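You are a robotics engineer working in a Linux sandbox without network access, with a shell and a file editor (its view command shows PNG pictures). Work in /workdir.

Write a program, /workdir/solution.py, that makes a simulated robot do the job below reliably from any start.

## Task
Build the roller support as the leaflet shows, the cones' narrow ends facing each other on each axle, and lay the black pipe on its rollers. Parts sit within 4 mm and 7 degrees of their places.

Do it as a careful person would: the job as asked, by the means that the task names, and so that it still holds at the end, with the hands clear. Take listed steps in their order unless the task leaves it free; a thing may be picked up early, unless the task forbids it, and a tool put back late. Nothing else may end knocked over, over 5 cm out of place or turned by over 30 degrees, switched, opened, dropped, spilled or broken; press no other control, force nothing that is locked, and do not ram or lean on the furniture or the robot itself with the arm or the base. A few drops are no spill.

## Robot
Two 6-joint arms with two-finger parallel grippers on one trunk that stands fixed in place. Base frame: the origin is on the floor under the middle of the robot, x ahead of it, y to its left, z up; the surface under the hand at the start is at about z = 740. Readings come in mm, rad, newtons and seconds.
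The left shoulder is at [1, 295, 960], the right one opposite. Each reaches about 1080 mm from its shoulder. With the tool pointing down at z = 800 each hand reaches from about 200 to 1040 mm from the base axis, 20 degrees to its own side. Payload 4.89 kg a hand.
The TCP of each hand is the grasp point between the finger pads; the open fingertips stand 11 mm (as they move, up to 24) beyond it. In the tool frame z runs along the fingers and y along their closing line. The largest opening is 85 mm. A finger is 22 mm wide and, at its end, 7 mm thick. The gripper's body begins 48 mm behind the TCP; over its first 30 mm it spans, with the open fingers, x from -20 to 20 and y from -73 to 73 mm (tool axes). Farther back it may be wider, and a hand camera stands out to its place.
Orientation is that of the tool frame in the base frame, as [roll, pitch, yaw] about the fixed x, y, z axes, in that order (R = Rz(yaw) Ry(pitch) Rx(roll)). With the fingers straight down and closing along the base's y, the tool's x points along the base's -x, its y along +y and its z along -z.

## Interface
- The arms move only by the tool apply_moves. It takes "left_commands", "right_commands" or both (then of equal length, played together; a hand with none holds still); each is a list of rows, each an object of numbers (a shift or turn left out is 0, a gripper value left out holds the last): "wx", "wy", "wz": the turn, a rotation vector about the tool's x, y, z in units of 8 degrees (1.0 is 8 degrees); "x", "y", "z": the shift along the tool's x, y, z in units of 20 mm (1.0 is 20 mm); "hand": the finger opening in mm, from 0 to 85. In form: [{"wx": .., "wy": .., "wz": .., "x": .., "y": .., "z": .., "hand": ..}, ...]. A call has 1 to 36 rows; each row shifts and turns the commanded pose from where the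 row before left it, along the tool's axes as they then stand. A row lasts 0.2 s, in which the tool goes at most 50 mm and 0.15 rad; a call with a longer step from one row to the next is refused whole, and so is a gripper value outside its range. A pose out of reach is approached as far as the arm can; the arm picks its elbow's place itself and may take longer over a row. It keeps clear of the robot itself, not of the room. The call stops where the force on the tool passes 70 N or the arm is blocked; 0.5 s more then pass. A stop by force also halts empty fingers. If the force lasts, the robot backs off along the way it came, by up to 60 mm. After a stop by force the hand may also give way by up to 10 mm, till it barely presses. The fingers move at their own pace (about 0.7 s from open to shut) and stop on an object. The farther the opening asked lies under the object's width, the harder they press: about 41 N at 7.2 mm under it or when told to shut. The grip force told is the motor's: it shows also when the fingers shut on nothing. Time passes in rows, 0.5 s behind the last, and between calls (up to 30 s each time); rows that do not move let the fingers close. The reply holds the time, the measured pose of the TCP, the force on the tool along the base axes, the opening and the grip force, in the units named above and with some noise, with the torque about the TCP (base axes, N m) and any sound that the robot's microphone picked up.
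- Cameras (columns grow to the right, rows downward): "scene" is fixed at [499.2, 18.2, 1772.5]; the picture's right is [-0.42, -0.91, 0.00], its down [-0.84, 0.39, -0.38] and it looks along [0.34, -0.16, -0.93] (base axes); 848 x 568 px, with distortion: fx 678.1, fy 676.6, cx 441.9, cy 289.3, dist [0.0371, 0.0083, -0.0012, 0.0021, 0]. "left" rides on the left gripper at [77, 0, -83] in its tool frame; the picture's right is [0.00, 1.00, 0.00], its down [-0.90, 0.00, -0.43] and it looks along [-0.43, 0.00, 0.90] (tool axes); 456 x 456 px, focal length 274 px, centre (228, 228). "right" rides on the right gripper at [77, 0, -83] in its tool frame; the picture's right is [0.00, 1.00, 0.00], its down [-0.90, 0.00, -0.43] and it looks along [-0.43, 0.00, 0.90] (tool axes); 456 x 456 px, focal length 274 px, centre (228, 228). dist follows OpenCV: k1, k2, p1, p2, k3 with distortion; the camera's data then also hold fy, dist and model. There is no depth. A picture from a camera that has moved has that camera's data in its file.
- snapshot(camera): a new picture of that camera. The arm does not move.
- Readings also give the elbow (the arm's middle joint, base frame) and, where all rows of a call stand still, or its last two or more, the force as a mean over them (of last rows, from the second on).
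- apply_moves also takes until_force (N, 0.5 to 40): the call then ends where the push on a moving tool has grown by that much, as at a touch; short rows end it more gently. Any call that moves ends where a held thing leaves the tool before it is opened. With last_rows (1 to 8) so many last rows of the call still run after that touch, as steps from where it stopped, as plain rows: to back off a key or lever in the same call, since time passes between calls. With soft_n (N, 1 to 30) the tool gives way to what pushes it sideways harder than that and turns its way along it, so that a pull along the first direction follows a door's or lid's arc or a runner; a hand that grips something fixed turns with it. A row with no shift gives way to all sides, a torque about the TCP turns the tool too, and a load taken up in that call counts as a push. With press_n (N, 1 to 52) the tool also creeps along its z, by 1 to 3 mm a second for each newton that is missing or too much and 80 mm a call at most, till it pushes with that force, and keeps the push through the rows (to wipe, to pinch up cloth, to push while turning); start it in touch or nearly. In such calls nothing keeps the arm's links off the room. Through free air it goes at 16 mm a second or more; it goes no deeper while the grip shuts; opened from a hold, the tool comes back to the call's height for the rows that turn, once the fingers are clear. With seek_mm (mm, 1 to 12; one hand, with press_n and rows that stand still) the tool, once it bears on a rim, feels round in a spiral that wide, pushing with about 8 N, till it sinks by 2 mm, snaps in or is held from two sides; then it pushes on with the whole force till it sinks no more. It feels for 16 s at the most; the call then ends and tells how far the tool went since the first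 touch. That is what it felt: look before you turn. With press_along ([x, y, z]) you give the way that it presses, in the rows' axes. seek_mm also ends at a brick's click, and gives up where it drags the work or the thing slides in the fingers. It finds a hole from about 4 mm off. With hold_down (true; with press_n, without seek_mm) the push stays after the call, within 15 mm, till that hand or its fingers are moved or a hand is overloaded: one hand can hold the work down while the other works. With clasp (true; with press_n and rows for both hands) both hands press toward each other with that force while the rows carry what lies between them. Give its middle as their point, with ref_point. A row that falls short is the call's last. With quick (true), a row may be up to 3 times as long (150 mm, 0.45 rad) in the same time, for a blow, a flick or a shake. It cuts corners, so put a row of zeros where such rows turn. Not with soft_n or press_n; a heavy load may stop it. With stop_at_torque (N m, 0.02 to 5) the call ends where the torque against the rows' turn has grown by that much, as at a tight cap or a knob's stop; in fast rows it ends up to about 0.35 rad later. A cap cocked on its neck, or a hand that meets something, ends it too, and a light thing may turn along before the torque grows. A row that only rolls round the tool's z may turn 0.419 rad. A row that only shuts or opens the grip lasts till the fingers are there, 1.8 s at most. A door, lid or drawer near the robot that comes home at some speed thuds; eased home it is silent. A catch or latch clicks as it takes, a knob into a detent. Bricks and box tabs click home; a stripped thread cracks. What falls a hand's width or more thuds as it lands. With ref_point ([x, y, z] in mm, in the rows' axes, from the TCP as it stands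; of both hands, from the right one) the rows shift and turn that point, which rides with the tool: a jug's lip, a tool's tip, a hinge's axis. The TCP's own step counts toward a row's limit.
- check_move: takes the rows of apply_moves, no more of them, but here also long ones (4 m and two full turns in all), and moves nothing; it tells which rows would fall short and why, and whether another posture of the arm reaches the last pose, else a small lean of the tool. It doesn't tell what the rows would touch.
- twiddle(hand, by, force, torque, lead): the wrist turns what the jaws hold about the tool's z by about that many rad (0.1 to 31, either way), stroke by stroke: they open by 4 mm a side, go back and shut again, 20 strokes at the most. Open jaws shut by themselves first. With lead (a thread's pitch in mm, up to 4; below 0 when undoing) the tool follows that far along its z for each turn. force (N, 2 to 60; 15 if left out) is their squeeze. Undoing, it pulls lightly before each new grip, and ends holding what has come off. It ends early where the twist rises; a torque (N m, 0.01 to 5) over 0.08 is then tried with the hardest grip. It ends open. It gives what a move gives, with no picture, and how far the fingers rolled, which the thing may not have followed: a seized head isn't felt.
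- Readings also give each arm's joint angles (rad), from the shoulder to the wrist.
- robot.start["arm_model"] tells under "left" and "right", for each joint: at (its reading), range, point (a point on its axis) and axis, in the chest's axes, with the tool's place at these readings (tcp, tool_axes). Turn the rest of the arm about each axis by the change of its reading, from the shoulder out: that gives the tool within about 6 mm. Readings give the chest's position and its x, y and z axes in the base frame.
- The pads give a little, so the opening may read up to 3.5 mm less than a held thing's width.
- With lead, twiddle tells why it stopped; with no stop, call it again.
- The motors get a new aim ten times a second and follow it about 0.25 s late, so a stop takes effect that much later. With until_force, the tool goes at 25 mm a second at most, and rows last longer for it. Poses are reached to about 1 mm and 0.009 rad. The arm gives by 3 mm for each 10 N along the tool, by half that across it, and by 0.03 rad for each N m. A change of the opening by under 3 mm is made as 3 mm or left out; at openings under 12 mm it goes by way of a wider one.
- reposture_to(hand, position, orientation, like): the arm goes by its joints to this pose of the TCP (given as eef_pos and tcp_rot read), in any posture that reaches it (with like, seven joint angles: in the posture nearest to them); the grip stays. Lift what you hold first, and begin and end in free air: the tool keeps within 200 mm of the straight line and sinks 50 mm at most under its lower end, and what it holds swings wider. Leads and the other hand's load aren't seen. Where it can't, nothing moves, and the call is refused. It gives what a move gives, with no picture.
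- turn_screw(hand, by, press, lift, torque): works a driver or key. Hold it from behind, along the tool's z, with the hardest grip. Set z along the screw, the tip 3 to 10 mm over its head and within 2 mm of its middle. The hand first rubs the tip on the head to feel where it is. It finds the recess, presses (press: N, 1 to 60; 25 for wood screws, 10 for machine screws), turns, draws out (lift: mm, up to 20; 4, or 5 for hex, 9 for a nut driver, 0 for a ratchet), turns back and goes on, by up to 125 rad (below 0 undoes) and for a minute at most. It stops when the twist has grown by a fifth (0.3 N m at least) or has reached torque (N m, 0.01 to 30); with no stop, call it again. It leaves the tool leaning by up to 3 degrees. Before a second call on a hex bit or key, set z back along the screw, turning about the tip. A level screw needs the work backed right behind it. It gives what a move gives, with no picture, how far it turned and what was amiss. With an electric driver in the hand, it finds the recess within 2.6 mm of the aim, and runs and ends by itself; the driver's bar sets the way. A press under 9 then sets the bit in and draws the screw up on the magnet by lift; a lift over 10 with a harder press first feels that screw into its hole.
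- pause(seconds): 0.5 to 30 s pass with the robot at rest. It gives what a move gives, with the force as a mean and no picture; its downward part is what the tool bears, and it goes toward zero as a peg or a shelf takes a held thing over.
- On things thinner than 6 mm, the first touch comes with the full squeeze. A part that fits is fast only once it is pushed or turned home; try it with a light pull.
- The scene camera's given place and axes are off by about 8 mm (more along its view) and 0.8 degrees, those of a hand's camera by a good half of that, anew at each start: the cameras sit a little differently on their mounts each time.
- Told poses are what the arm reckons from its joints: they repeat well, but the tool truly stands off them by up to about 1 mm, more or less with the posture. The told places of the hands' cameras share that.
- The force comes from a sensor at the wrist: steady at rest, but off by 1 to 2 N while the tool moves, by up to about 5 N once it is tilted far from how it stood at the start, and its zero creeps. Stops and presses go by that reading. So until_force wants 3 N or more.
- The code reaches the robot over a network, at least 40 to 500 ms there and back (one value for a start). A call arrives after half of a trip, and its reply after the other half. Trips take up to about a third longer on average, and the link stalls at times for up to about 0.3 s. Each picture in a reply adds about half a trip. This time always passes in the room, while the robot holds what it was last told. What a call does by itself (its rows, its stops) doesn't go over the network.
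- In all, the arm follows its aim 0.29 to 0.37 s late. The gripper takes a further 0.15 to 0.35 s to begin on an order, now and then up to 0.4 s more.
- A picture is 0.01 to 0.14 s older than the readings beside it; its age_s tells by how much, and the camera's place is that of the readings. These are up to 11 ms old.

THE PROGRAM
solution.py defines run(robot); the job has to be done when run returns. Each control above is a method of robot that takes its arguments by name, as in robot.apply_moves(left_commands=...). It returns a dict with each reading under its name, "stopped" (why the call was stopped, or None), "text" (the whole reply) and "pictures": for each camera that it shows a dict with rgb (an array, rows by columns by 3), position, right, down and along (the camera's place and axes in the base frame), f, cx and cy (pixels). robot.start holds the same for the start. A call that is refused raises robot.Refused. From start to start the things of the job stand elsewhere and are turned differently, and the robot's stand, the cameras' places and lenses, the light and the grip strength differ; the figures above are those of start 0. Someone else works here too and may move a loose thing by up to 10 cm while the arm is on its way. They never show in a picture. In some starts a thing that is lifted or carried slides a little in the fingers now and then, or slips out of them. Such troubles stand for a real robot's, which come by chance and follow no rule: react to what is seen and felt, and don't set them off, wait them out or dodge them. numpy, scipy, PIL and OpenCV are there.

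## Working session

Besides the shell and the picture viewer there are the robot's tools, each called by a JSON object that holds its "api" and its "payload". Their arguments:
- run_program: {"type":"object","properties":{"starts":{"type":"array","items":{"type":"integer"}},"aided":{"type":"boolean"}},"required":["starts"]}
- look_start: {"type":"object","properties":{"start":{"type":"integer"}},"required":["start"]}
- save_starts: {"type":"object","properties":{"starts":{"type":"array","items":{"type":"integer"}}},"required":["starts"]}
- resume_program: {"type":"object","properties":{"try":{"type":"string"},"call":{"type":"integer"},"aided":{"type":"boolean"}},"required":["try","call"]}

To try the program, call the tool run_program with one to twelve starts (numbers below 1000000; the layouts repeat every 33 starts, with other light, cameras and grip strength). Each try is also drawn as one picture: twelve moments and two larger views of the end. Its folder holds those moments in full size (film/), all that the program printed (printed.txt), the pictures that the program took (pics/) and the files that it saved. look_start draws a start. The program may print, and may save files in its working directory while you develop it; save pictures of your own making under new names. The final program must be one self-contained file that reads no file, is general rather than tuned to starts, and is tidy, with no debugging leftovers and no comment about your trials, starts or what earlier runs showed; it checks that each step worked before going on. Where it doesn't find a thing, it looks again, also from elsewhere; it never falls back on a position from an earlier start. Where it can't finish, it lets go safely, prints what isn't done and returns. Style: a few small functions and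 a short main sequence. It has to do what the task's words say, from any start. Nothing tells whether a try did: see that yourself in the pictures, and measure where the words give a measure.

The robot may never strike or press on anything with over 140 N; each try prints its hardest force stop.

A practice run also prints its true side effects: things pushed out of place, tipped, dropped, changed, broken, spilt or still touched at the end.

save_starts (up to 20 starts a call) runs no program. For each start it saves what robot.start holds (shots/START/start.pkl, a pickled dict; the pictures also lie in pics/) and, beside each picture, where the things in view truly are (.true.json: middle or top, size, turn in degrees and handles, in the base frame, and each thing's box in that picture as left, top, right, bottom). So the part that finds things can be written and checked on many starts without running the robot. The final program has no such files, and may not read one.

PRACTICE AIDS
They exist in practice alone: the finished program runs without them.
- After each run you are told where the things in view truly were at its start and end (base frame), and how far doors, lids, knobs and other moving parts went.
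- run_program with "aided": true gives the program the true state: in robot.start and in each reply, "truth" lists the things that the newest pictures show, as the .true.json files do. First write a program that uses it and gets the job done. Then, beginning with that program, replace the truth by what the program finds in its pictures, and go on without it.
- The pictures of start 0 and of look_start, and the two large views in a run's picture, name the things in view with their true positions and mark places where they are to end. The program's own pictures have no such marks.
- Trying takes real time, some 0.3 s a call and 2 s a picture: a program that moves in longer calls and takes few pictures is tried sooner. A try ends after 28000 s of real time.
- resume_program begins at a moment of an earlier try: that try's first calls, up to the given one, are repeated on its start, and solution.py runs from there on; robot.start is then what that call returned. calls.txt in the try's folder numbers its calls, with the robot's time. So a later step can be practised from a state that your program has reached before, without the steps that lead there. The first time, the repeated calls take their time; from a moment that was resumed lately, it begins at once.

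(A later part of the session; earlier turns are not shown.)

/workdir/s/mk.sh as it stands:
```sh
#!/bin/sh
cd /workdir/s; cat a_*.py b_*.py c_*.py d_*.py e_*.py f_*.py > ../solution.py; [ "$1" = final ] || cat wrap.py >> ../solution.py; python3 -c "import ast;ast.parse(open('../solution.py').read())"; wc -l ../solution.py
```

```bash
cd /workdir/s; cat f_job.py wrap.py
```

```text
# ---------------------------------------------------------------- the job

class Job:
    def __init__(self, robot):
        self.arms = self.left, self.right = Arm(robot, 'left'), Arm(robot, 'right')
        self.bench, self.chair, cheek = (Thing(kind, np.eye(4)) for kind in ('bench', 'chair', 'cheek'))
        self.room = Thing('room', np.eye(4), self.bench)
        self.parts, self.seats = stock(self.bench) + [cheek], leaflet(self.chair)
        self.things, self.fitted = [], {}

    # -- getting about

    def park(self, arm):
        if not arm.parked:
            rest = pointing((400, 340 * arm.side, 1000), -Z)
            path = route(arm, rest, self.room)[1] if self.things else sweep(arm.side, arm.aim, rest)
            arm.parked = arm.move(*path)

    def travel(self, arm, goal):
        self.park(self.left if arm is self.right else self.right)
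        cost, path = route(arm, goal, self.room)
        if cost == np.inf or not arm.move(*path, step=12 if arm.load else 45):
            raise Trouble('the arm did not get through')

    def views(self, arm, targets):
        """Pictures from the given targets, distances and angles of the last joint, as far as they are in reach."""
        pictures = []
        for target, distance, roll in targets:
            pose = viewpoint(arm.side, target, distance, roll, self.room)
            if pose is not None:
                self.travel(arm, pose)
                pictures.append(arm.look())
        return pictures

    # -- finding things

    def find_bench(self):
        arm, views = self.right, []
        self.park(self.left)
        self.things += [self.bench, self.room] + self.parts[:-1]
        for y in (-150, -320, 20):
            arm.move(*sweep(arm.side, arm.aim, pointing((640, y, 1040), (.25, 0, -1))), opening=85)
            picture = arm.picture()
            arm.white = whiteness([picture])
            views.append(View(arm, picture))
            if search(views, self.bench, self.things, height=5) > .3:
                self.bench.local[2, 3] = TABLE
                return views
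        raise Trouble('the racks were not found')

    def survey(self):
        views = self.find_bench()
        views += self.views(self.right, [(apply(self.bench.pose, np.array([-60, y, 0])), 280, 0) for y in (-250, 270)])
        self.calibrate(views)
        for thing in (self.chair, self.parts[-1]):
            self.things.append(thing)
            if search(views, thing, self.things) < .3:
                self.find_again(self.right, thing)
        middle = apply(self.chair.pose, np.array([-70, 0, 30]))
        views += self.views(self.right, [(middle, 150, roll) for roll in (-130, -10, 110)])
        self.calibrate(views)
        self.left.white = self.right.white
        spots = [((-150, 270, 20), -110), ((-40, 250, 30), 0), ((-100, 150, 30), 110)]
        views = self.views(self.left, [(apply(self.bench.pose, np.array(spot)), 170, roll) for spot, roll in spots])
        self.left.white = self.right.white * whiteness([{'rgb': view.rgb} for view in views])
        for view in views:
            view.rgb *= self.right.white / self.left.white
        self.calibrate(views)

    def calibrate(self, views):
        for reach in (16, 4):
            free = {thing: play(thing, 3, yaw=1) for thing in self.things if not thing.holder}
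            shares = fit(views, self.things, free, reach, calibrate=True)
        if shares[self.bench] < .3:
            raise Trouble(f'the {views[0].arm.name} camera could not be calibrated')

    def freedom(self, thing, moved):
        """How far a thing, and what holds it, may be from where it is believed to be, if it has moved or not."""
        if thing is self.bench:
            return {thing: play(thing, 1)}
        if thing.holder is None:
            return {thing: play(thing, 8, yaw=5) if moved else play(thing, .5, yaw=.2)}
        if thing.holder in self.arms:
            return {thing: np.diag([4, 0, 4, 0, 6, 0]) * (1 if moved else .04)}
        return {thing: np.diag([6, 2, 2, 0, 6, 6] if moved else [4, .3, .3, 0, .5, .5]), **self.freedom(thing.holder, moved)}

    def measure(self, view, thing):
        """Correct a thing's pose by a picture; returns whether it has moved."""
        results, held = [], thing.holder in self.arms
        for moved in (False, True):
            free = self.freedom(thing, moved)
            before = {other: other.local for other in free}
            share = fit([view], self.things, free, 14 if moved else 5)[thing]
            results.append((share - moved * (.6 if held else .12), moved, {other: other.local for other in free}))
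            for other in free:
                other.local = before[other]
        share, moved, poses = max(results)
        if share < .25 and not held:
            raise Missing(thing)
        for other in poses:
            other.local = poses[other]
        return moved

    def inspect(self, arm, thing):
        """Look at a loose thing from close by; returns whether it is there."""
        middle = apply(thing.pose, thing.corners.mean(0))
        views = self.views(arm, [(middle, 170 if thing is self.chair else 120, roll) for roll in (-100, -10, 80)])
        return len(views) > 1 and search(views, thing, self.things) > .4

    def find_again(self, arm, thing):
        """Look for a thing where it was, then all over the table."""
        spots = [(-100, 0), (-100, -280), (90, -350), (-100, 280), (90, 330)]
        spots = [apply(self.bench.pose, np.array([x, y, 0])) for x, y in spots]
        last = thing.pose[:3, 3] * (1, 1, 0) + TABLE * Z
        for spot in 2 * ([last] + sorted(spots, key=lambda spot: norm(spot - last))):
            eye = arm if arm.load or spot is last else self.left if spot[1] > 50 else self.right
            views = self.views(eye, [(spot, 230, roll) for roll in (-60, 50)])
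            if views and search(views, thing, self.things) > .25 and self.inspect(eye, thing):
                return
        raise Trouble(f'the {thing.kind} is lost')

    # -- handling

    def take(self, move):
        arm, part, hold = move.arm, move.part, move.hold
        self.travel(arm, raised(part.pose @ move.pick @ move.grip @ shift(0, 0, -BACK), None))
        self.measure(arm.look(), part)
        tool, home = part.pose @ move.pick @ move.grip, (part.holder, part.way)
        back, out = tool @ shift(0, 0, -BACK), shift(part.way_out) @ tool
        arm.move(raised(back, None), opening=hold.opening)
        if arm.move(back, tool, step=5, until_force=10):
            arm.grip(0)
            if abs(arm.opening - hold.width + 1) < 3:
                part.settle(part.pose @ move.pick, arm)
                arm.load, arm.hold, part.local[1, 3] = part, hold, 0
                if arm.move(*([out] if home[1].any() else [back, raised(back, part)]), step=5, until_force=20):
                    return
                arm.move(back if not home[1].any() and arm.pose[2, 3] > back[2, 3] else tool, tool, step=5, until_force=10)
                arm.unload(*home)
            arm.grip(hold.opening)
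        raise Trouble(f'the {part.kind} could not be taken') if part.holder else Missing(part)

    def slide_home(self, arm, seat):
        """Feel the load in along a seat's way, slowly where it enters and where it ends; returns whether it is home."""
        out = unit(seat.way_out)

        def left():
            return (arm.load.pose - seat.pose)[:3, 3] @ out

        for mark, step, force in ((max(norm(seat.way) - 15, 4), 1.5, 15), (4, 4.5, 15), (-6, 1, 6)):
            if left() > mark + 1 and not arm.feel(out * (mark - left()), step, force):
                break
        if abs(left()) < 3.5:
            return True
        arm.move(shift(out * (norm(seat.way) - left())) @ arm.aim, step=8)
        return False

    def put(self, arm, seat):
        """Bring the load to a seat and leave it there; returns whether that worked."""
        part = arm.load
        for attempt in range(4):
            drop = best_drop(arm, seat, self.things, self.room)
            if drop is None:
                return False

            def entry():
                return shift(seat.way_out) @ seat.pose @ drop @ inv(part.local)

            self.travel(arm, raised(entry(), part))
            view = arm.look()
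            self.measure(view, part)
            try:
                self.measure(view, seat.holder)
            except Missing:
                self.find_again(arm, self.chair)
                continue
            if arm.move(raised(entry(), part), entry(), step=5, until_force=8):
                if self.measure(arm.look(), part):
                    arm.move(entry(), step=5, until_force=8)
                if self.slide_home(arm, seat):
                    self.let_go(arm, seat)
                    return True
            if seat.holder is self.chair and attempt:
                self.find_again(arm, self.chair)
        return False

    def let_go(self, arm, seat):
        part = arm.unload() if seat.holder is self.bench and seat.way[2] else arm.unload(seat.holder, seat.way)
        arm.grip(arm.hold.opening)
        arm.withdraw()
        self.measure(arm.look(), part)

    def stopovers(self, kind):
        """Free places to leave a part for a new grip, those that both hands reach best first."""
        spots = [on_peg(self.bench, kind, peg, y) for peg, places in PEG_Y.items() for y in places if kind in PEG_Y]
        spots = [spot for spot in spots if all(norm((spot.pose - part.pose)[:3, 3]) > 30 for part in self.parts)]
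        spots = sorted(spots, key=lambda spot: abs(spot.pose[1, 3]))[:2]
        standing = [thing for thing in self.things if thing is not self.room and thing.holder not in self.arms]
        places = apply(self.bench.pose, np.array(list(product(range(-220, -60, 20), range(-340, 341, 20), [3]))))
        space = gap(places[:, None], standing, within=110 if kind in ('cheek', 'pipe') else 70)
        place = places[np.argmax(space - .03 * abs(places[:, 1]))] * (1, 1, 0)
        for pose in resting_poses(kind, 45 if kind == 'cheek' else 90):
            spots.append(Thing(kind, None))
            spots[-1].settle(shift(place) @ pose, self.bench, 12 * Z)
        return spots

    def plan(self, seat):
        """The next move towards filling a seat; a part that lies about goes first."""
        parts = [part for part in self.parts if part.kind == seat.kind and part not in self.fitted.values()]
        parts = [part for part in parts if part.holder is not self.bench] or parts
        holds = HOLDS[seat.kind]
        best = best_move(self.arms, holds[0], parts, seat, self.things, self.room)
        cost = best.cost if best else np.inf
        for spot in self.stopovers(seat.kind):
            second = cost > 9 and best_move(self.arms, holds[0], [spot], seat, self.things, self.room)
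            for hold in holds[:1 if spot.way[0] else 2] if second else []:
                first = best_move(self.arms, hold, parts, spot, self.things, self.room)
                if first and max(first.cost, second.cost) + 1 < cost:
                    best, cost = first, max(first.cost, second.cost) + 1
        if not best:
            raise Trouble(f'no hand can bring a {seat.kind}')
        return best

    def fill(self, seat):
        for _ in range(8):
            move = self.plan(seat)
            try:
                self.take(move)
                if not any(self.put(move.arm, spot) for spot in [move.seat] + self.stopovers(seat.kind)):
                    raise Trouble(f'the {seat.kind} could not be put down')
                if norm((move.part.pose - seat.pose)[:3, 3]) < 3.5:
                    self.fitted[seat] = move.part
                    return
            except Trouble as trouble:
                if move.arm.load:
                    raise
                move.arm.withdraw()
                if isinstance(trouble, Missing):
                    self.find_again(move.arm, trouble.thing)
        raise Trouble(f'a {seat.kind} could not be fitted')


def run(robot):
    job = Job(robot)
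    try:
        job.survey()
        for seat in job.seats:
            job.fill(seat)
    except Trouble as trouble:
        print('Not done:', trouble)
    for arm in job.arms:
        if not arm.load:
            job.park(arm)




# ================= development wrapper
import pickle as _pk, time as _tm, traceback as _tb
np.set_printoptions(precision=1, suppress=True, linewidth=200, formatter={'float': lambda x: '0' if abs(x) < .05 else f'{x:.1f}'})
_LOG, _S = [], {'t': 0, 'n': 0, 'job': None, 'truth': None}
def _log(*a): _LOG.append(f"{_S['t']:6.1f} c{_S['n']} " + ' '.join(map(str, a)))
def _v(T): return np.r_[T[:3, 3], Rotation.from_matrix(T[:3, :3]).as_rotvec(degrees=True)]
class _Robot:
    def __init__(s, r): s.r, s.start, s.Refused, s.k = r, r.start, r.Refused, 0
    def __getattr__(s, n): return getattr(s.r, n)
    def apply_moves(s, **kw):
        r = s.r.apply_moves(**kw); _S['t'] = r['time_s']; _S['n'] += 1
        h = 'left' if 'left_commands' in kw else 'right'
        if r['stopped']: _log('  STOP', h, r['stopped'][11:70], r[h + '_eef_pos'], 'F', r[h + '_force'], 'w', r[h + '_grip_width'])
        snd = [l for l in r['text'].split('\n') if 'sound' in l.lower() or 'heard' in l.lower() or 'thud' in l]
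        if snd: _log('  SOUND', snd)
        _S['reply'] = r
        return r
    def snapshot(s, camera):
        r = s.r.snapshot(camera=camera); _S['n'] += 1; _S['truth'] = r.get('truth'); _S['pic'] = s.k
        job = _S['job']; d = {k: v for k, v in {**_S['reply'], **r}.items() if k != 'pictures'}; p = dict(r['pictures'][camera])
        p['rgb'] = cv2.imencode('.png', p['rgb'])[1]; d.update(pic=p, cam=camera, state=_state())
        _pk.dump(d, open(f'v_{s.k:03d}.pkl', 'wb')); s.k += 1
        return r
def _state():
    j = _S['job']; T = j.things
    return dict(things=[(t.kind, t.local, t.holder.name if t.holder in j.arms else T.index(t.holder) if t.holder else None, t.way) for t in T], arms={a.name: (a.mount, a.white) for a in j.arms})
_NAMES = {'sleeve': 'spacer sleeve', 'cone': 'cone roller', 'pin': 'linch pin', 'cheek': 'front cheek', 'pipe': 'heating pipe', 'chair': 'roller chair'}
def _err(t):
    c = apply(t.pose, (t.corners.min(0) + t.corners.max(0)) / 2)
    L = [x for x in _S['truth'] or [] if x['name'] == _NAMES.get(t.kind)]
    if not L: return ''
    x = min(L, key=lambda x: norm(c - x['centre'])); return f"err{c - x['centre']} tilt{x['tilt']}/{np.degrees(np.arccos(np.clip(t.pose[2, 0 if t.kind not in ('chair', 'cheek') else 2], -1, 1))):.0f}"
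_fit = fit; _Q = {'quiet': 0}
def fit(views, things, free, *a, **k):
    b = {t: t.local for t in free}; r = _fit(views, things, free, *a, **k)
    t = list(free)[0]; _Q.setdefault('all', []).append(f"{r[t]:.2f}{_v(inv(b[t]) @ t.local)}" + (_err(t) if t.holder in _S['job'].arms else ''))
    if not _Q['quiet']:
        _log(f"  fit p{_S['pic']}", ' | '.join(f"{t.kind} {r[t]:.2f} {_v(inv(b[t]) @ t.local)} {_err(t)}" for t in free), f'mount {_v(views[0].arm.mount)}' if k.get('calibrate') else '')
    return r
_search = search
def search(views, thing, things, *a, **k):
    _Q['quiet'] += 1; t0 = _tm.process_time(); r = _search(views, thing, things, *a, **k); _Q['quiet'] -= 1
    _log(f"  search p{_S['pic']}", thing.kind, r, _v(thing.pose), _err(thing), f'{_tm.process_time() - t0:.1f}s'); return r
def _patch(name):
    f = getattr(Job, name)
    def g(self, *a, **k):
        t0 = _tm.process_time()
        if name == 'measure': _Q['all'] = []; _Q['quiet'] += 1; b = a[1].pose; bl = a[1].local
        try:
            try: r = f(self, *a, **k)
            finally:
                if name == 'measure':
                    _Q['quiet'] -= 1; t = a[1]
                    _log(f"  see p{_S['pic']} {t.kind}{' HELD' if t.holder in self.arms else ''}", ' '.join(_Q['all']), '->', '' if t.holder in self.arms else _err(t))
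        except Trouble as e:
            if not getattr(e, 'told', 0): _log(' TROUBLE in', name, type(e).__name__, e); e.told = 1
            raise
        if name == 'plan': _log(f"PLAN {r.part.kind} {r.arm.name} cost {r.cost:.1f} from {r.part.pose[:3, 3]} to {r.seat.pose[:3, 3]} held {_v(inv(r.grip))[:3]} axis {inv(r.grip)[:3, 0]} {_tm.process_time() - t0:.1f}s")
        if name == 'slide_home': _log('  slide', r, 'F', _S['reply'][a[0].name + '_force'], 'off', a[1].holder.pose[:3, :3].T @ (a[0].load.pose - a[1].pose)[:3, 3] if a[1].holder else '', 'axis', a[1].pose[:3, :3].T @ a[0].load.pose[:3, 0])
        return r
    setattr(Job, name, g)
for _n in [n for n, f in vars(Job).items() if callable(f) and n[0] != '_']: _patch(_n)
_init = Job.__init__
def _init2(self, robot): _S['job'] = self; _init(self, robot)
Job.__init__ = _init2
_run = run
def run(robot):
    try: _run(_Robot(robot))
    except Exception: _log(_tb.format_exc()); print(_tb.format_exc()[-300:])
    try:
        r = robot.snapshot(camera='scene'); _pk.dump(dict(state=_state(), truth=r.get('truth')), open('end.pkl', 'wb'))
    except Exception: pass
    open('log.txt', 'w').write('\n'.join(_LOG) + '\n')
```

View /workdir/start0/pics/000_scene.png

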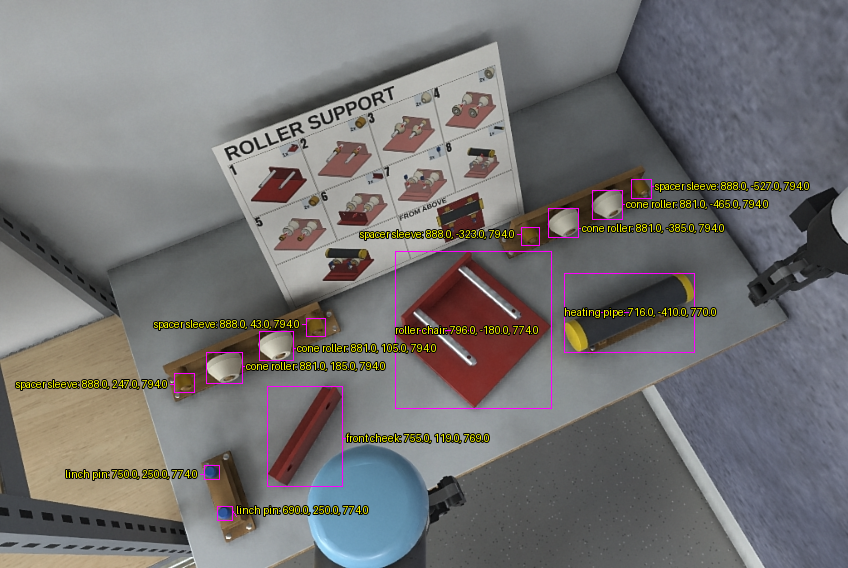

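```bash
cd /workdir/s; ./mk.sh; cat t3.py dev.py chk.py pv.py t10.py; ls /workdir /workdir/runs /workdir/shots
```

```text
1068 ../solution.py
exec(open('/workdir/s/dev.py').read())
A=[FakeArm(),FakeArm()];A[0].side,A[1].side=1,-1
for i in map(int,sys.argv[1:]):
    bench,room,chair,parts=world(i);things=[bench,room,chair]+parts;out=[];t0=time.time()
    for seat in leaflet(chair):
        src=[p for p in parts if p.kind==seat.kind and p.holder is not chair]
        m=best_move(A,src,[seat],things,room)
        if m is None: out.append(f'{seat.kind[:2]}:NONE');p=src[0];p.settle(seat.pose,chair);continue
        out.append(f"{seat.kind[:2]}{'L' if m.arm.side>0 else 'R'}{m.part.local[1,3]:.0f}:{m.cost:.1f}")
        m.part.settle(seat.pose,chair)
    print(i,f'{time.time()-t0:.0f}s',' '.join(out),flush=True)
import pickle,sys,time,glob,json,os
sys.path.insert(0,'/workdir/w')
from mont import mont
for f in sorted(glob.glob('/workdir/s/[a-f]_*.py')): exec(compile(open(f).read(),f,'exec'))
np.set_printoptions(precision=2,suppress=True,linewidth=170)
class FakeArm:
    def __init__(s,mount=None,white=(1,1,1)): s.mount=np.eye(4) if mount is None else mount; s.white=np.array(white,float)
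def posed(d,h):
    T=shift(d[h+'_eef_pos']);T[:3,:3]=Rotation.from_euler('xyz',d[h+'_tcp_rot']).as_matrix();return T
def oldview(arm,run,n):
    d=pickle.load(open(glob.glob(f'/workdir/runs/{run}_*/v_{n}.pkl')[0],'rb'));h=d['cam']
    arm.pose=posed(d,h);arm.opening=d[h+'_grip_width'];v=View(arm,d['pic']);v.name=h;v.d=d;return v
def draw(v,things,only=None,s=2,hand=True,reach=2):
    im=cv2.resize(np.clip(v.rgb[...,::-1],0,255).astype(np.uint8),None,fx=s,fy=s,interpolation=cv2.INTER_CUBIC)
    for t in only or things:
        P,o,f,b=v.outline(t,things)
        if not len(P): continue
        e,w=v.edges(P,o,f,b,reach)
        for u,ee,ww in zip(v.project(P),e,w):
            cv2.circle(im,tuple(np.round((u+.5)*s-.5).astype(int).tolist()),0 if s<3 else 1,(0,255,0) if ww>0 and abs(ee)<1 else (255,0,255),-1)
    if hand:
        for so in v.hand.solids:
            cv2.polylines(im,[cv2.convexHull(np.round((v.project(apply(v.hand.pose,so.corners))+.5)*s).astype(np.int32))],True,(255,200,0),1)
    return im
def show(T): return f'{T[:3,3]} {Rotation.from_matrix(T[:3,:3]).as_euler("xyz",degrees=True)}'
ON_TABLE_=[20,20,1,.1,.1,10]
def truth0(i):
    T={}
    for t in json.load(open(f'/workdir/shots/{i}/pics/000_scene.true.json'))['things']: T.setdefault(t['name'],[]).append(t)
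    return T
def chair_pose(t):
    T=shift(*t['centre'][:2],740)@turn(Z,t['yaw']+90);return T@shift(74,0,0)
def cheek_pose(t): return shift(*t['centre'][:2],785)@turn(Z,t['yaw']+180)@shift(0,-14,0)
def world(i):
    T=truth0(i);o=np.array(T['heating pipe'][0]['centre'])-[716,-410,770]
    bench=Thing('bench',shift(896.5+o[0],-140+o[1],740));room=Thing('room',np.eye(4),bench)
    chair=Thing('chair',chair_pose(T['roller chair'][0]));cheek=Thing('cheek',cheek_pose(T['front cheek'][0]))
    return bench,room,chair,stock(bench)+[cheek]
def lean(T): return np.degrees(np.arccos(-T[2,2]))
def rundir(run): return glob.glob("/workdir/runs/%03d_start%s"%(int(str(run).split(".")[0]),(str(run)+".*").split(".")[1]))[0]
def load(run,k):
    """view and things as they were just before picture k"""
    d=pickle.load(open(f'{rundir(run)}/v_{k:03d}.pkl','rb'));d['pic']['rgb']=cv2.imdecode(d['pic']['rgb'],1);h=d['cam']
    arms={n:FakeArm(m,w if w is not None else (1,1,1)) for n,(m,w) in d['state']['arms'].items()}
    for n,a in arms.items(): a.pose=posed(d,n);a.opening=d[n+'_grip_width'];a.side=1 if n=='left' else -1;a.name=n;a.aim=a.pose;a.load=None
    T=[Thing(k_,l,None,w) for k_,l,_,w in d['state']['things']]
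    for t,(_,_,hd,_) in zip(T,d['state']['things']): t.holder=arms[hd] if isinstance(hd,str) else None if hd is None else T[hd]
    v=View(arms[h],d['pic']);v.d=d;v.arms=arms;return v,T
# chk.py run... : final state against the seats, and the notable log lines
exec(open('/workdir/s/dev.py').read())
import re
NAMES={'sleeve':'spacer sleeve','cone':'cone roller','pin':'linch pin','cheek':'front cheek','pipe':'heating pipe'}
def judge(truth):
    T={}
    for t in truth: T.setdefault(t['name'],[]).append(t)
    if 'roller chair' not in T: return 'chair not seen'
    c=Thing('chair',chair_pose(T['roller chair'][0]));out=[];ok=True
    for s in leaflet(c):
        p=apply(s.pose,(s.corners.min(0)+s.corners.max(0))/2);L=T.get(NAMES[s.kind],[])
        t=min(L,key=lambda t:norm(p-t['centre'])) if L else None
        d=norm(p-t['centre']) if t else 99
        if s.kind=='pin' and t: out.append(f"{d:.1f}/{180-t.get('tilt',180)}")
        elif s.kind in('pipe','cheek') and t: out.append(f"{d:.1f}/{(t['yaw']-T['roller chair'][0]['yaw']+90)%180-90:.0f}")
        else: out.append(f'{d:.1f}')
        ok&=d<3.8
    return ('OK  ' if ok else 'BAD ')+' '.join(out)
if __name__=='__main__':
  for a in sys.argv[1:]:
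    for d in sorted(glob.glob(f'/workdir/runs/{int(a):03d}_*'),key=lambda d:int(d.split('start')[1])):
        try: e=pickle.load(open(d+'/end.pkl','rb'));j=judge(e['truth']) if e['truth'] else 'unaided'
        except Exception as x: j=repr(x)
        print('==',d.split('/')[-1],j,open(d+'/printed.txt').read()[-100:].strip())
        for l in open(d+'/log.txt'):
            if re.search('TROUBLE|SOUND|left the tool|slide False|DROP|Error',l) or ('search' in l and float(l.split()[0])>60): print('  ',l[:170].rstrip())
# pv.py cols scale run:k ...   (k+ : overlay of the model known before the picture)
exec(open('/workdir/s/dev.py').read())
ims=[]
for a in sys.argv[3:]:
    r,k=a.split(':');v,T=load(r,int(k.rstrip('+')));im=draw(v,T if k.endswith('+') else [],s=float(sys.argv[2]),hand=False)
    cv2.putText(im,a,(4,16),0,.5,(0,255,255),1);ims.append(im)
mont(ims,int(sys.argv[1]))
# replay a search + plan from a run's pictures: t10.py run k0 k1 kind seatno
exec(open('/workdir/s/dev.py').read())
def jobfrom(run,k):
    v,T=load(run,k);j=Job.__new__(Job);j.arms=j.left,j.right=v.arms['left'],v.arms['right'];j.things=T;j.bench,j.room,j.chair=T[0],T[1],T[-2]
    j.parts=T[2:-2]+[T[-1]];j.seats=leaflet(j.chair);j.fitted={i:t for i,t in enumerate(T) if t.holder is j.chair};return j
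def told(m): return f'{m.arm.name} cost {m.cost:.1f} ends={m.hold.by_ends} to {m.seat.pose[:3,3]} held {inv(m.grip)[:3,3]} axis {inv(m.grip)[:3,0]}'
if __name__=='__main__':
  for run,ks,kind,no in (('18.2',(13,14,15),'sleeve',0),('18.3',(24,25,26),'cone',3),('18.4',(38,39,40),'cone',5),('18.5',(28,29,30),'cone',4),('18.4',(24,25,26),'cone',3)):
    j=jobfrom(run,ks[0]);V=[load(run,k)[0] for k in ks];t=[t for t in j.parts if t.kind==kind and t.holder is None][0];t0=time.time()
    print(run,round(search(V,t,j.things),2),t.pose[:3,3],np.degrees(np.arccos(np.clip(t.pose[2,0],-1,1))).round(),[(x['centre'],x['yaw'],x['tilt']) for x in V[0].d['truth'] if t.kind in x['name'] and x['centre'][2]<790],round(time.time()-t0,1));t0=time.time()
    try: print('    ',told(j.plan(j.seats[no])),round(time.time()-t0,1))
    except Trouble as e: print('    ',e,round(time.time()-t0,1))
/workdir:
pics
runs
s
shots
solution.py
start0
w

/workdir/runs:
004_start20
005_start0
006_start0
007_start0
008_start0
009_start0
010_start0
011_start0
012_start0
013_start0
014_start0
015_start0
016_start0
017_start0
017_start1
017_start2
017_start3
018_start0
018_start1
018_start2
018_start3
018_start4
018_start5

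/workdir/shots:
0
1
10
11
12
13
14
15
16
17
18
19
2
20
21
22
23
24
25
26
27
28
29
3
30
31
32
33
34
4
5
6
66
7
8
9
```

{"api": "run_program", "payload": {"starts": [0,1,2,3,4,5], "aided": true}}

```text
start 0: the program ran to its end; ended at 627 s after 239 calls; force stops 0; side effects: none; picture: runs/019_start0/film.png
truly, at the start (base frame, mm): roller chair middle [796.0, -180.0, 774.0], turned -68.0 degrees; spacer sleeve middle [888.0, 247.0, 794.0], turned -90.0 degrees; cone roller middle [881.0, 185.0, 794.0], turned -90.0 degrees; cone roller middle [881.0, 105.0, 794.0], turned -90.0 degrees; spacer sleeve middle [888.0, 43.0, 794.0], turned -90.0 degrees; linch pin middle [690.0, 250.0, 774.0], turned -90.0 degrees; spacer sleeve middle [888.0, -323.0, 794.0], turned -90.0 degrees; cone roller middle [881.0, -385.0, 794.0], turned -90.0 degrees; cone roller middle [881.0, -465.0, 794.0], turned -90.0 degrees; spacer sleeve middle [888.0, -527.0, 794.0], turned -90.0 degrees; linch pin middle [750.0, 250.0, 774.0], turned -90.0 degrees; front cheek middle [755.0, 119.0, 769.0], turned 126.0 degrees; heating pipe middle [716.0, -410.0, 770.0], turned -180.0 degrees
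truly, at the end (base frame, mm): roller chair middle [796.0, -180.0, 774.0], turned -68.0 degrees; spacer sleeve middle [765.0, -138.0, 794.0], turned -68.0 degrees; cone roller middle [788.0, -129.0, 794.0], turned 112.0 degrees; cone roller middle [825.0, -222.0, 794.0], turned 112.0 degrees; spacer sleeve middle [838.0, -109.0, 794.0], turned -68.0 degrees; linch pin middle [782.0, -240.0, 802.0], turned -113.0 degrees; spacer sleeve middle [875.0, -202.0, 794.0], turned -68.0 degrees; cone roller middle [853.0, -211.0, 794.0], turned -68.0 degrees; cone roller middle [816.0, -118.0, 794.0], turned -68.0 degrees; spacer sleeve middle [802.0, -231.0, 794.0], turned -68.0 degrees; linch pin middle [745.0, -147.0, 802.0], turned -69.0 degrees; front cheek middle [760.0, -195.0, 779.0], turned -68.0 degrees; heating pipe middle [820.0, -171.0, 835.0], turned -157.0 degrees

start 1: the program ran to its end; ended at 218 s after 70 calls; force stops 0; side effects: none; picture: runs/019_start1/film.png
truly, at the start (base frame, mm): roller chair middle [740.0, 23.0, 774.0], turned -174.0 degrees; spacer sleeve middle [888.0, 247.0, 794.0], turned -90.0 degrees; cone roller middle [881.0, 185.0, 794.0], turned -90.0 degrees; cone roller middle [881.0, 105.0, 794.0], turned -90.0 degrees; spacer sleeve middle [888.0, 43.0, 794.0], turned -90.0 degrees; linch pin middle [690.0, 250.0, 774.0], turned -90.0 degrees; spacer sleeve middle [888.0, -323.0, 794.0], turned -90.0 degrees; cone roller middle [881.0, -385.0, 794.0], turned -90.0 degrees; cone roller middle [881.0, -465.0, 794.0], turned -90.0 degrees; spacer sleeve middle [888.0, -527.0, 794.0], turned -90.0 degrees; linch pin middle [750.0, 250.0, 774.0], turned -90.0 degrees; front cheek middle [705.0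, 172.0, 769.0], turned -6.0 degrees; heating pipe middle [716.0, -410.0, 770.0], turned -180.0 degrees
truly, at the end (base frame, mm): roller chair middle [761.0, -50.0, 774.0], turned 148.0 degrees; spacer sleeve middle [888.0, 247.0, 794.0], turned -90.0 degrees; cone roller middle [881.0, 185.0, 794.0], turned -90.0 degrees; cone roller middle [881.0, 105.0, 794.0], turned -90.0 degrees; spacer sleeve middle [815.0, -42.0, 762.0], turned -173.0 degrees; linch pin middle [690.0, 250.0, 774.0], turned -90.0 degrees; spacer sleeve middle [687.0, -74.0, 794.0], turned 148.0 degrees; cone roller middle [881.0, -385.0, 794.0], turned -90.0 degrees; cone roller middle [881.0, -465.0, 794.0], turned -90.0 degrees; spacer sleeve middle [888.0, -527.0, 794.0], turned -90.0 degrees; linch pin middle [750.0, 250.0, 774.0], turned -90.0 degrees; front cheek middle [705.0, 172.0, 769.0], turned -6.0 degrees; heating pipe middle [716.0, -410.0, 770.0], turned -180.0 degrees
Not done: no hand can bring a sleeve

start 2: the program ran to its end; ended at 532 s after 200 calls; force stops 0; side effects: none; picture: runs/019_start2/film.png
truly, at the start (base frame, mm): roller chair middle [791.0, -138.0, 774.0], turned 171.0 degrees; spacer sleeve middle [938.0, 197.0, 794.0], turned -90.0 degrees; cone roller middle [932.0, 135.0, 794.0], turned -90.0 degrees; cone roller middle [932.0, 55.0, 794.0], turned -90.0 degrees; spacer sleeve middle [937.0, -7.0, 794.0], turned -90.0 degrees; linch pin middle [740.0, 200.0, 774.0], turned -90.0 degrees; spacer sleeve middle [937.0, -373.0, 794.0], turned -90.0 degrees; cone roller middle [931.0, -435.0, 794.0], turned -90.0 degrees; cone roller middle [931.0, -515.0, 794.0], turned -90.0 degrees; spacer sleeve middle [937.0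, -577.0, 794.0], turned -90.0 degrees; linch pin middle [800.0, 200.0, 774.0], turned -90.0 degrees; front cheek middle [780.0, 61.0, 769.0], turned -45.0 degrees; heating pipe middle [765.0, -460.0, 770.0], turned -180.0 degrees
truly, at the end (base frame, mm): roller chair middle [791.0, -138.0, 774.0], turned 171.0 degrees; spacer sleeve middle [938.0, 197.0, 794.0], turned -90.0 degrees; cone roller middle [839.0, -157.0, 794.0], turned -9.0 degrees; cone roller middle [740.0, -142.0, 794.0], turned -9.0 degrees; spacer sleeve middle [831.0, -210.0, 794.0], turned 171.0 degrees; linch pin middle [740.0, 200.0, 774.0], turned -90.0 degrees; spacer sleeve middle [732.0, -195.0, 794.0], turned 171.0 degrees; cone roller middle [735.0, -171.0, 794.0], turned 171.0 degrees; cone roller middle [834.0, -186.0, 794.0], turned 171.0 degrees; spacer sleeve middle [744.0, -118.0, 794.0], turned 171.0 degrees; linch pin middle [800.0, 200.0, 774.0], turned -90.0 degrees; front cheek middle [780.0, 61.0, 769.0], turned -45.0 degrees; heating pipe middle [765.0, -460.0, 770.0], turned -180.0 degrees
Not done: a sleeve could not be fitted

start 3: the program ran to its end; ended at 355 s after 128 calls; force stops 0; side effects: none; picture: runs/019_start3/film.png
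truly, at the start (base frame, mm): roller chair middle [790.0, -149.0, 774.0], turned -102.0 degrees; spacer sleeve middle [888.0, 197.0, 794.0], turned -90.0 degrees; cone roller middle [882.0, 135.0, 794.0], turned -90.0 degrees; cone roller middle [882.0, 55.0, 794.0], turned -90.0 degrees; spacer sleeve middle [887.0, -7.0, 794.0], turned -90.0 degrees; linch pin middle [690.0, 200.0, 774.0], turned -90.0 degrees; spacer sleeve middle [887.0, -373.0, 794.0], turned -90.0 degrees; cone roller middle [881.0, -435.0, 794.0], turned -90.0 degrees; cone roller middle [881.0, -515.0, 794.0], turned -90.0 degrees; spacer sleeve middle [887.0, -577.0, 794.0], turned -90.0 degrees; linch pin middle [750.0, 200.0, 774.0], turned -90.0 degrees; front cheek middle [711.0, 51.0, 769.0], turned 148.0 degrees; heating pipe middle [715.0, -460.0, 770.0], turned -180.0 degrees
truly, at the end (base frame, mm): roller chair middle [790.0, -149.0, 774.0], turned -102.0 degrees; spacer sleeve middle [888.0, 197.0, 794.0], turned -90.0 degrees; cone roller middle [868.0, -55.0, 761.0], turned -137.0 degrees; cone roller middle [790.0, -200.0, 794.0], turned 78.0 degrees; spacer sleeve middle [864.0, -114.0, 794.0], turned -102.0 degrees; linch pin middle [690.0, 200.0, 774.0], turned -90.0 degrees; spacer sleeve middle [843.0, -212.0, 794.0], turned -102.0 degrees; cone roller middle [820.0, -207.0, 794.0], turned -102.0 degrees; cone roller middle [840.0, -109.0, 794.0], turned -102.0 degrees; spacer sleeve middle [887.0, -577.0, 794.0], turned -90.0 degrees; linch pin middle [750.0, 200.0, 774.0], turned -90.0 degrees; front cheek middle [711.0, 51.0, 769.0], turned 148.0 degrees; heating pipe middle [715.0, -460.0, 770.0], turned -180.0 degrees
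Not done: no hand can bring a cone

start 4: the program ran to its end; ended at 649 s after 239 calls; force stops 0; side effects: none; picture: runs/019_start4/film.png
truly, at the start (base frame, mm): roller chair middle [790.0, -158.0, 774.0], turned 159.0 degrees; spacer sleeve middle [888.0, 247.0, 794.0], turned -90.0 degrees; cone roller middle [882.0, 185.0, 794.0], turned -90.0 degrees; cone roller middle [882.0, 105.0, 794.0], turned -90.0 degrees; spacer sleeve middle [888.0, 43.0, 794.0], turned -90.0 degrees; linch pin middle [690.0, 250.0, 774.0], turned -90.0 degrees; spacer sleeve middle [887.0, -323.0, 794.0], turned -90.0 degrees; cone roller middle [881.0, -385.0, 794.0], turned -90.0 degrees; cone roller middle [881.0, -465.0, 794.0], turned -90.0 degrees; spacer sleeve middle [887.0, -527.0, 794.0], turned -90.0 degrees; linch pin middle [750.0, 250.0, 774.0], turned -90.0 degrees; front cheek middle [732.0, 103.0, 769.0], turned 32.0 degrees; heating pipe middle [715.0, -410.0, 770.0], turned -180.0 degrees
truly, at the end (base frame, mm): roller chair middle [790.0, -158.0, 774.0], turned 159.0 degrees; spacer sleeve middle [841.0, -163.0, 794.0], turned 159.0 degrees; cone roller middle [832.0, -186.0, 794.0], turned -21.0 degrees; cone roller middle [739.0, -150.0, 794.0], turned -21.0 degrees; spacer sleeve middle [813.0, -236.0, 794.0], turned 159.0 degrees; linch pin middle [755.0, -107.0, 802.0], turned 114.0 degrees; spacer sleeve middle [720.0, -201.0, 794.0], turned 159.0 degrees; cone roller middle [728.0, -179.0, 794.0], turned 159.0 degrees; cone roller middle [822.0, -214.0, 794.0], turned 159.0 degrees; spacer sleeve middle [747.0, -128.0, 794.0], turned 159.0 degrees; linch pin middle [848.0, -143.0, 802.0], turned 144.0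 degrees; front cheek middle [804.0, -121.0, 779.0], turned 159.0 degrees; heating pipe middle [782.0, -183.0, 835.0], turned -109.0 degrees

start 5: the program ran to its end; ended at 352 s after 128 calls; force stops 0; side effects: none; picture: runs/019_start5/film.png
truly, at the start (base frame, mm): roller chair middle [817.0, -172.0, 774.0], turned -97.0 degrees; spacer sleeve middle [888.0, 247.0, 794.0], turned -90.0 degrees; cone roller middle [881.0, 185.0, 794.0], turned -90.0 degrees; cone roller middle [881.0, 105.0, 794.0], turned -90.0 degrees; spacer sleeve middle [888.0, 43.0, 794.0], turned -90.0 degrees; linch pin middle [690.0, 250.0, 774.0], turned -90.0 degrees; spacer sleeve middle [888.0, -323.0, 794.0], turned -90.0 degrees; cone roller middle [881.0, -385.0, 794.0], turned -90.0 degrees; cone roller middle [881.0, -465.0, 794.0], turned -90.0 degrees; spacer sleeve middle [888.0, -527.0, 794.0], turned -90.0 degrees; linch pin middle [750.0, 250.0, 774.0], turned -90.0 degrees; front cheek middle [647.0, -41.0, 769.0], turned -96.0 degrees; heating pipe middle [716.0, -410.0, 770.0], turned -180.0 degrees
truly, at the end (base frame, mm): roller chair middle [817.0, -172.0, 774.0], turned -97.0 degrees; spacer sleeve middle [888.0, 247.0, 794.0], turned -90.0 degrees; cone roller middle [881.0, 185.0, 794.0], turned -90.0 degrees; cone roller middle [731.0, 163.0, 755.0], turned 134.0 degrees; spacer sleeve middle [888.0, -131.0, 794.0], turned -97.0 degrees; linch pin middle [690.0, 250.0, 774.0], turned -90.0 degrees; spacer sleeve middle [875.0, -230.0, 794.0], turned -97.0 degrees; cone roller middle [852.0, -227.0, 794.0], turned -97.0 degrees; cone roller middle [864.0, -128.0, 794.0], turned -97.0 degrees; spacer sleeve middle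 [888.0, -527.0, 794.0], turned -90.0 degrees; linch pin middle [750.0, 250.0, 774.0], turned -90.0 degrees; front cheek middle [647.0, -41.0, 769.0], turned -96.0 degrees; heating pipe middle [716.0, -410.0, 770.0], turned -180.0 degrees
Not done: no hand can bring a cone
```

```bash
cd /workdir/s; python3 chk.py 19
```

```text
== 019_start0 OK  1.0 1.1 1.0 1.3 1.0 1.2 1.2 1.1 1.3/0 0.6/6 0.3/5 1.0/-89 
== 019_start1 BAD 5.5 100.2 246.1 238.0 217.5 208.3 72.6 40.8 204.2/26 245.8/0 306.7/0 345.7/32 Not done: no hand can bring a sleeve
    164.7 c57  TROUBLE in measure Missing the sleeve is not where it was
    176.4 c62   search p18 sleeve 0.4 [684.9 -74.6 749.0 -0.8 90.0 0.8] err[-2.1 -0.6 -45.0] tilt90/180 0.7s
    192.3 c68   search p21 sleeve 0.5945945945945946 [814.3 -41.9 762.0 0 0 98.3] err[-0.7 0.1 0] tilt90/90 1.2s
    192.3 c68  TROUBLE in plan Trouble no hand can bring a sleeve
== 019_start2 BAD 1.3 1.3 1.1 1.0 1.4 1.1 1.2 77.9 161.8/-36 297.0/0 315.9/0 304.3/9 Not done: a sleeve could not be fitted
    429.8 c154  TROUBLE in take Trouble the sleeve could not be taken
    442.9 c160  TROUBLE in take Trouble the sleeve could not be taken
    455.6 c166  TROUBLE in take Trouble the sleeve could not be taken
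    468.7 c172  TROUBLE in take Trouble the sleeve could not be taken
    482.6 c178  TROUBLE in take Trouble the sleeve could not be taken
    496.0 c184  TROUBLE in take Trouble the sleeve could not be taken
    509.4 c190  TROUBLE in take Trouble the sleeve could not be taken
    522.7 c196  TROUBLE in take Trouble the sleeve could not be taken
    525.9 c198  TROUBLE in fill Trouble a sleeve could not be fitted
== 019_start3 BAD 1.2 1.1 1.2 1.2 1.1 29.6 77.9 78.1 196.5/70 391.7/0 294.6/0 328.3/-78 Not done: no hand can bring a cone
    312.1 c115   STOP right row 21 (right hand): the held thing left the tool; the comm [795.3, 35.4, 880.8] F [-0.3, 0.0, -0.2] w 26.1
    312.1 c115   SOUND ['heard: thud']
    312.1 c115  TROUBLE in travel Missing the cone is not where it was
    321.2 c120   search p31 cone 0.5669642857142857 [868.6 -54.4 759.5 43.7 -2.1 169.0] err[0.6 0.6 -1.5] tilt15/61 1.4s
    337.7 c126   search p34 cone 0.7397969543147208 [867.8 -54.6 761.6 -10.5 92.7 -9.4] err[-0.2 0.4 0.6] tilt15/167 2.2s
    337.7 c126  TROUBLE in plan Trouble no hand can bring a cone
== 019_start4 OK  1.0 1.2 1.3 1.0 1.1 1.3 1.4 1.3 1.3/0 1.0/4 1.2/6 1.7/-88 
== 019_start5 BAD 1.2 1.3 1.1 1.2 30.5 30.3 77.6 78.5 182.5/1 468.9/0 371.2/0 274.8/-83 Not done: no hand can bring a cone
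     81.3 c28   STOP right row 8 (right hand): the held thing left the tool; the comma [852.0, -321.3, 875.3] F [-0.8, 0.2, -0.1] w 0.0
     81.3 c28  TROUBLE in travel Missing the sleeve is not where it was
     91.3 c33   search p11 sleeve 0.7330841121495327 [774.2 -299.1 747.8 0.7 95.1 1.3] err[-0.8 -0.1 -1.2] tilt180/175 0.6s
    106.7 c39   search p14 sleeve 0.782051282051282 [774.9 -299.4 749.0 -1.0 90.0 1.0] err[-0.1 -0.4 0] tilt180/180 0.5s
    312.3 c115   STOP right row 21 (right hand): the held thing left the tool; the comm [821.6, 20.6, 883.0] F [-0.1, -0.4, 0.1] w 30.1
    312.3 c115   SOUND ['heard: thud']
    312.3 c115  TROUBLE in travel Missing the cone is not where it was
    322.2 c120   search p33 cone 0.37 [728.3 152.4 759.5 -5.0 -28.7 -19.2] err[-2.7 -10.6 4.5] tilt0/61 1.1s
    338.0 c126   search p36 cone 0.9644670050761421 [731.3 162.5 755.0 -0.7 90.0 0.7] err[0.3 -0.5 0] tilt0/180 1.0s
    338.0 c126  TROUBLE in plan Trouble no hand can bring a cone
```

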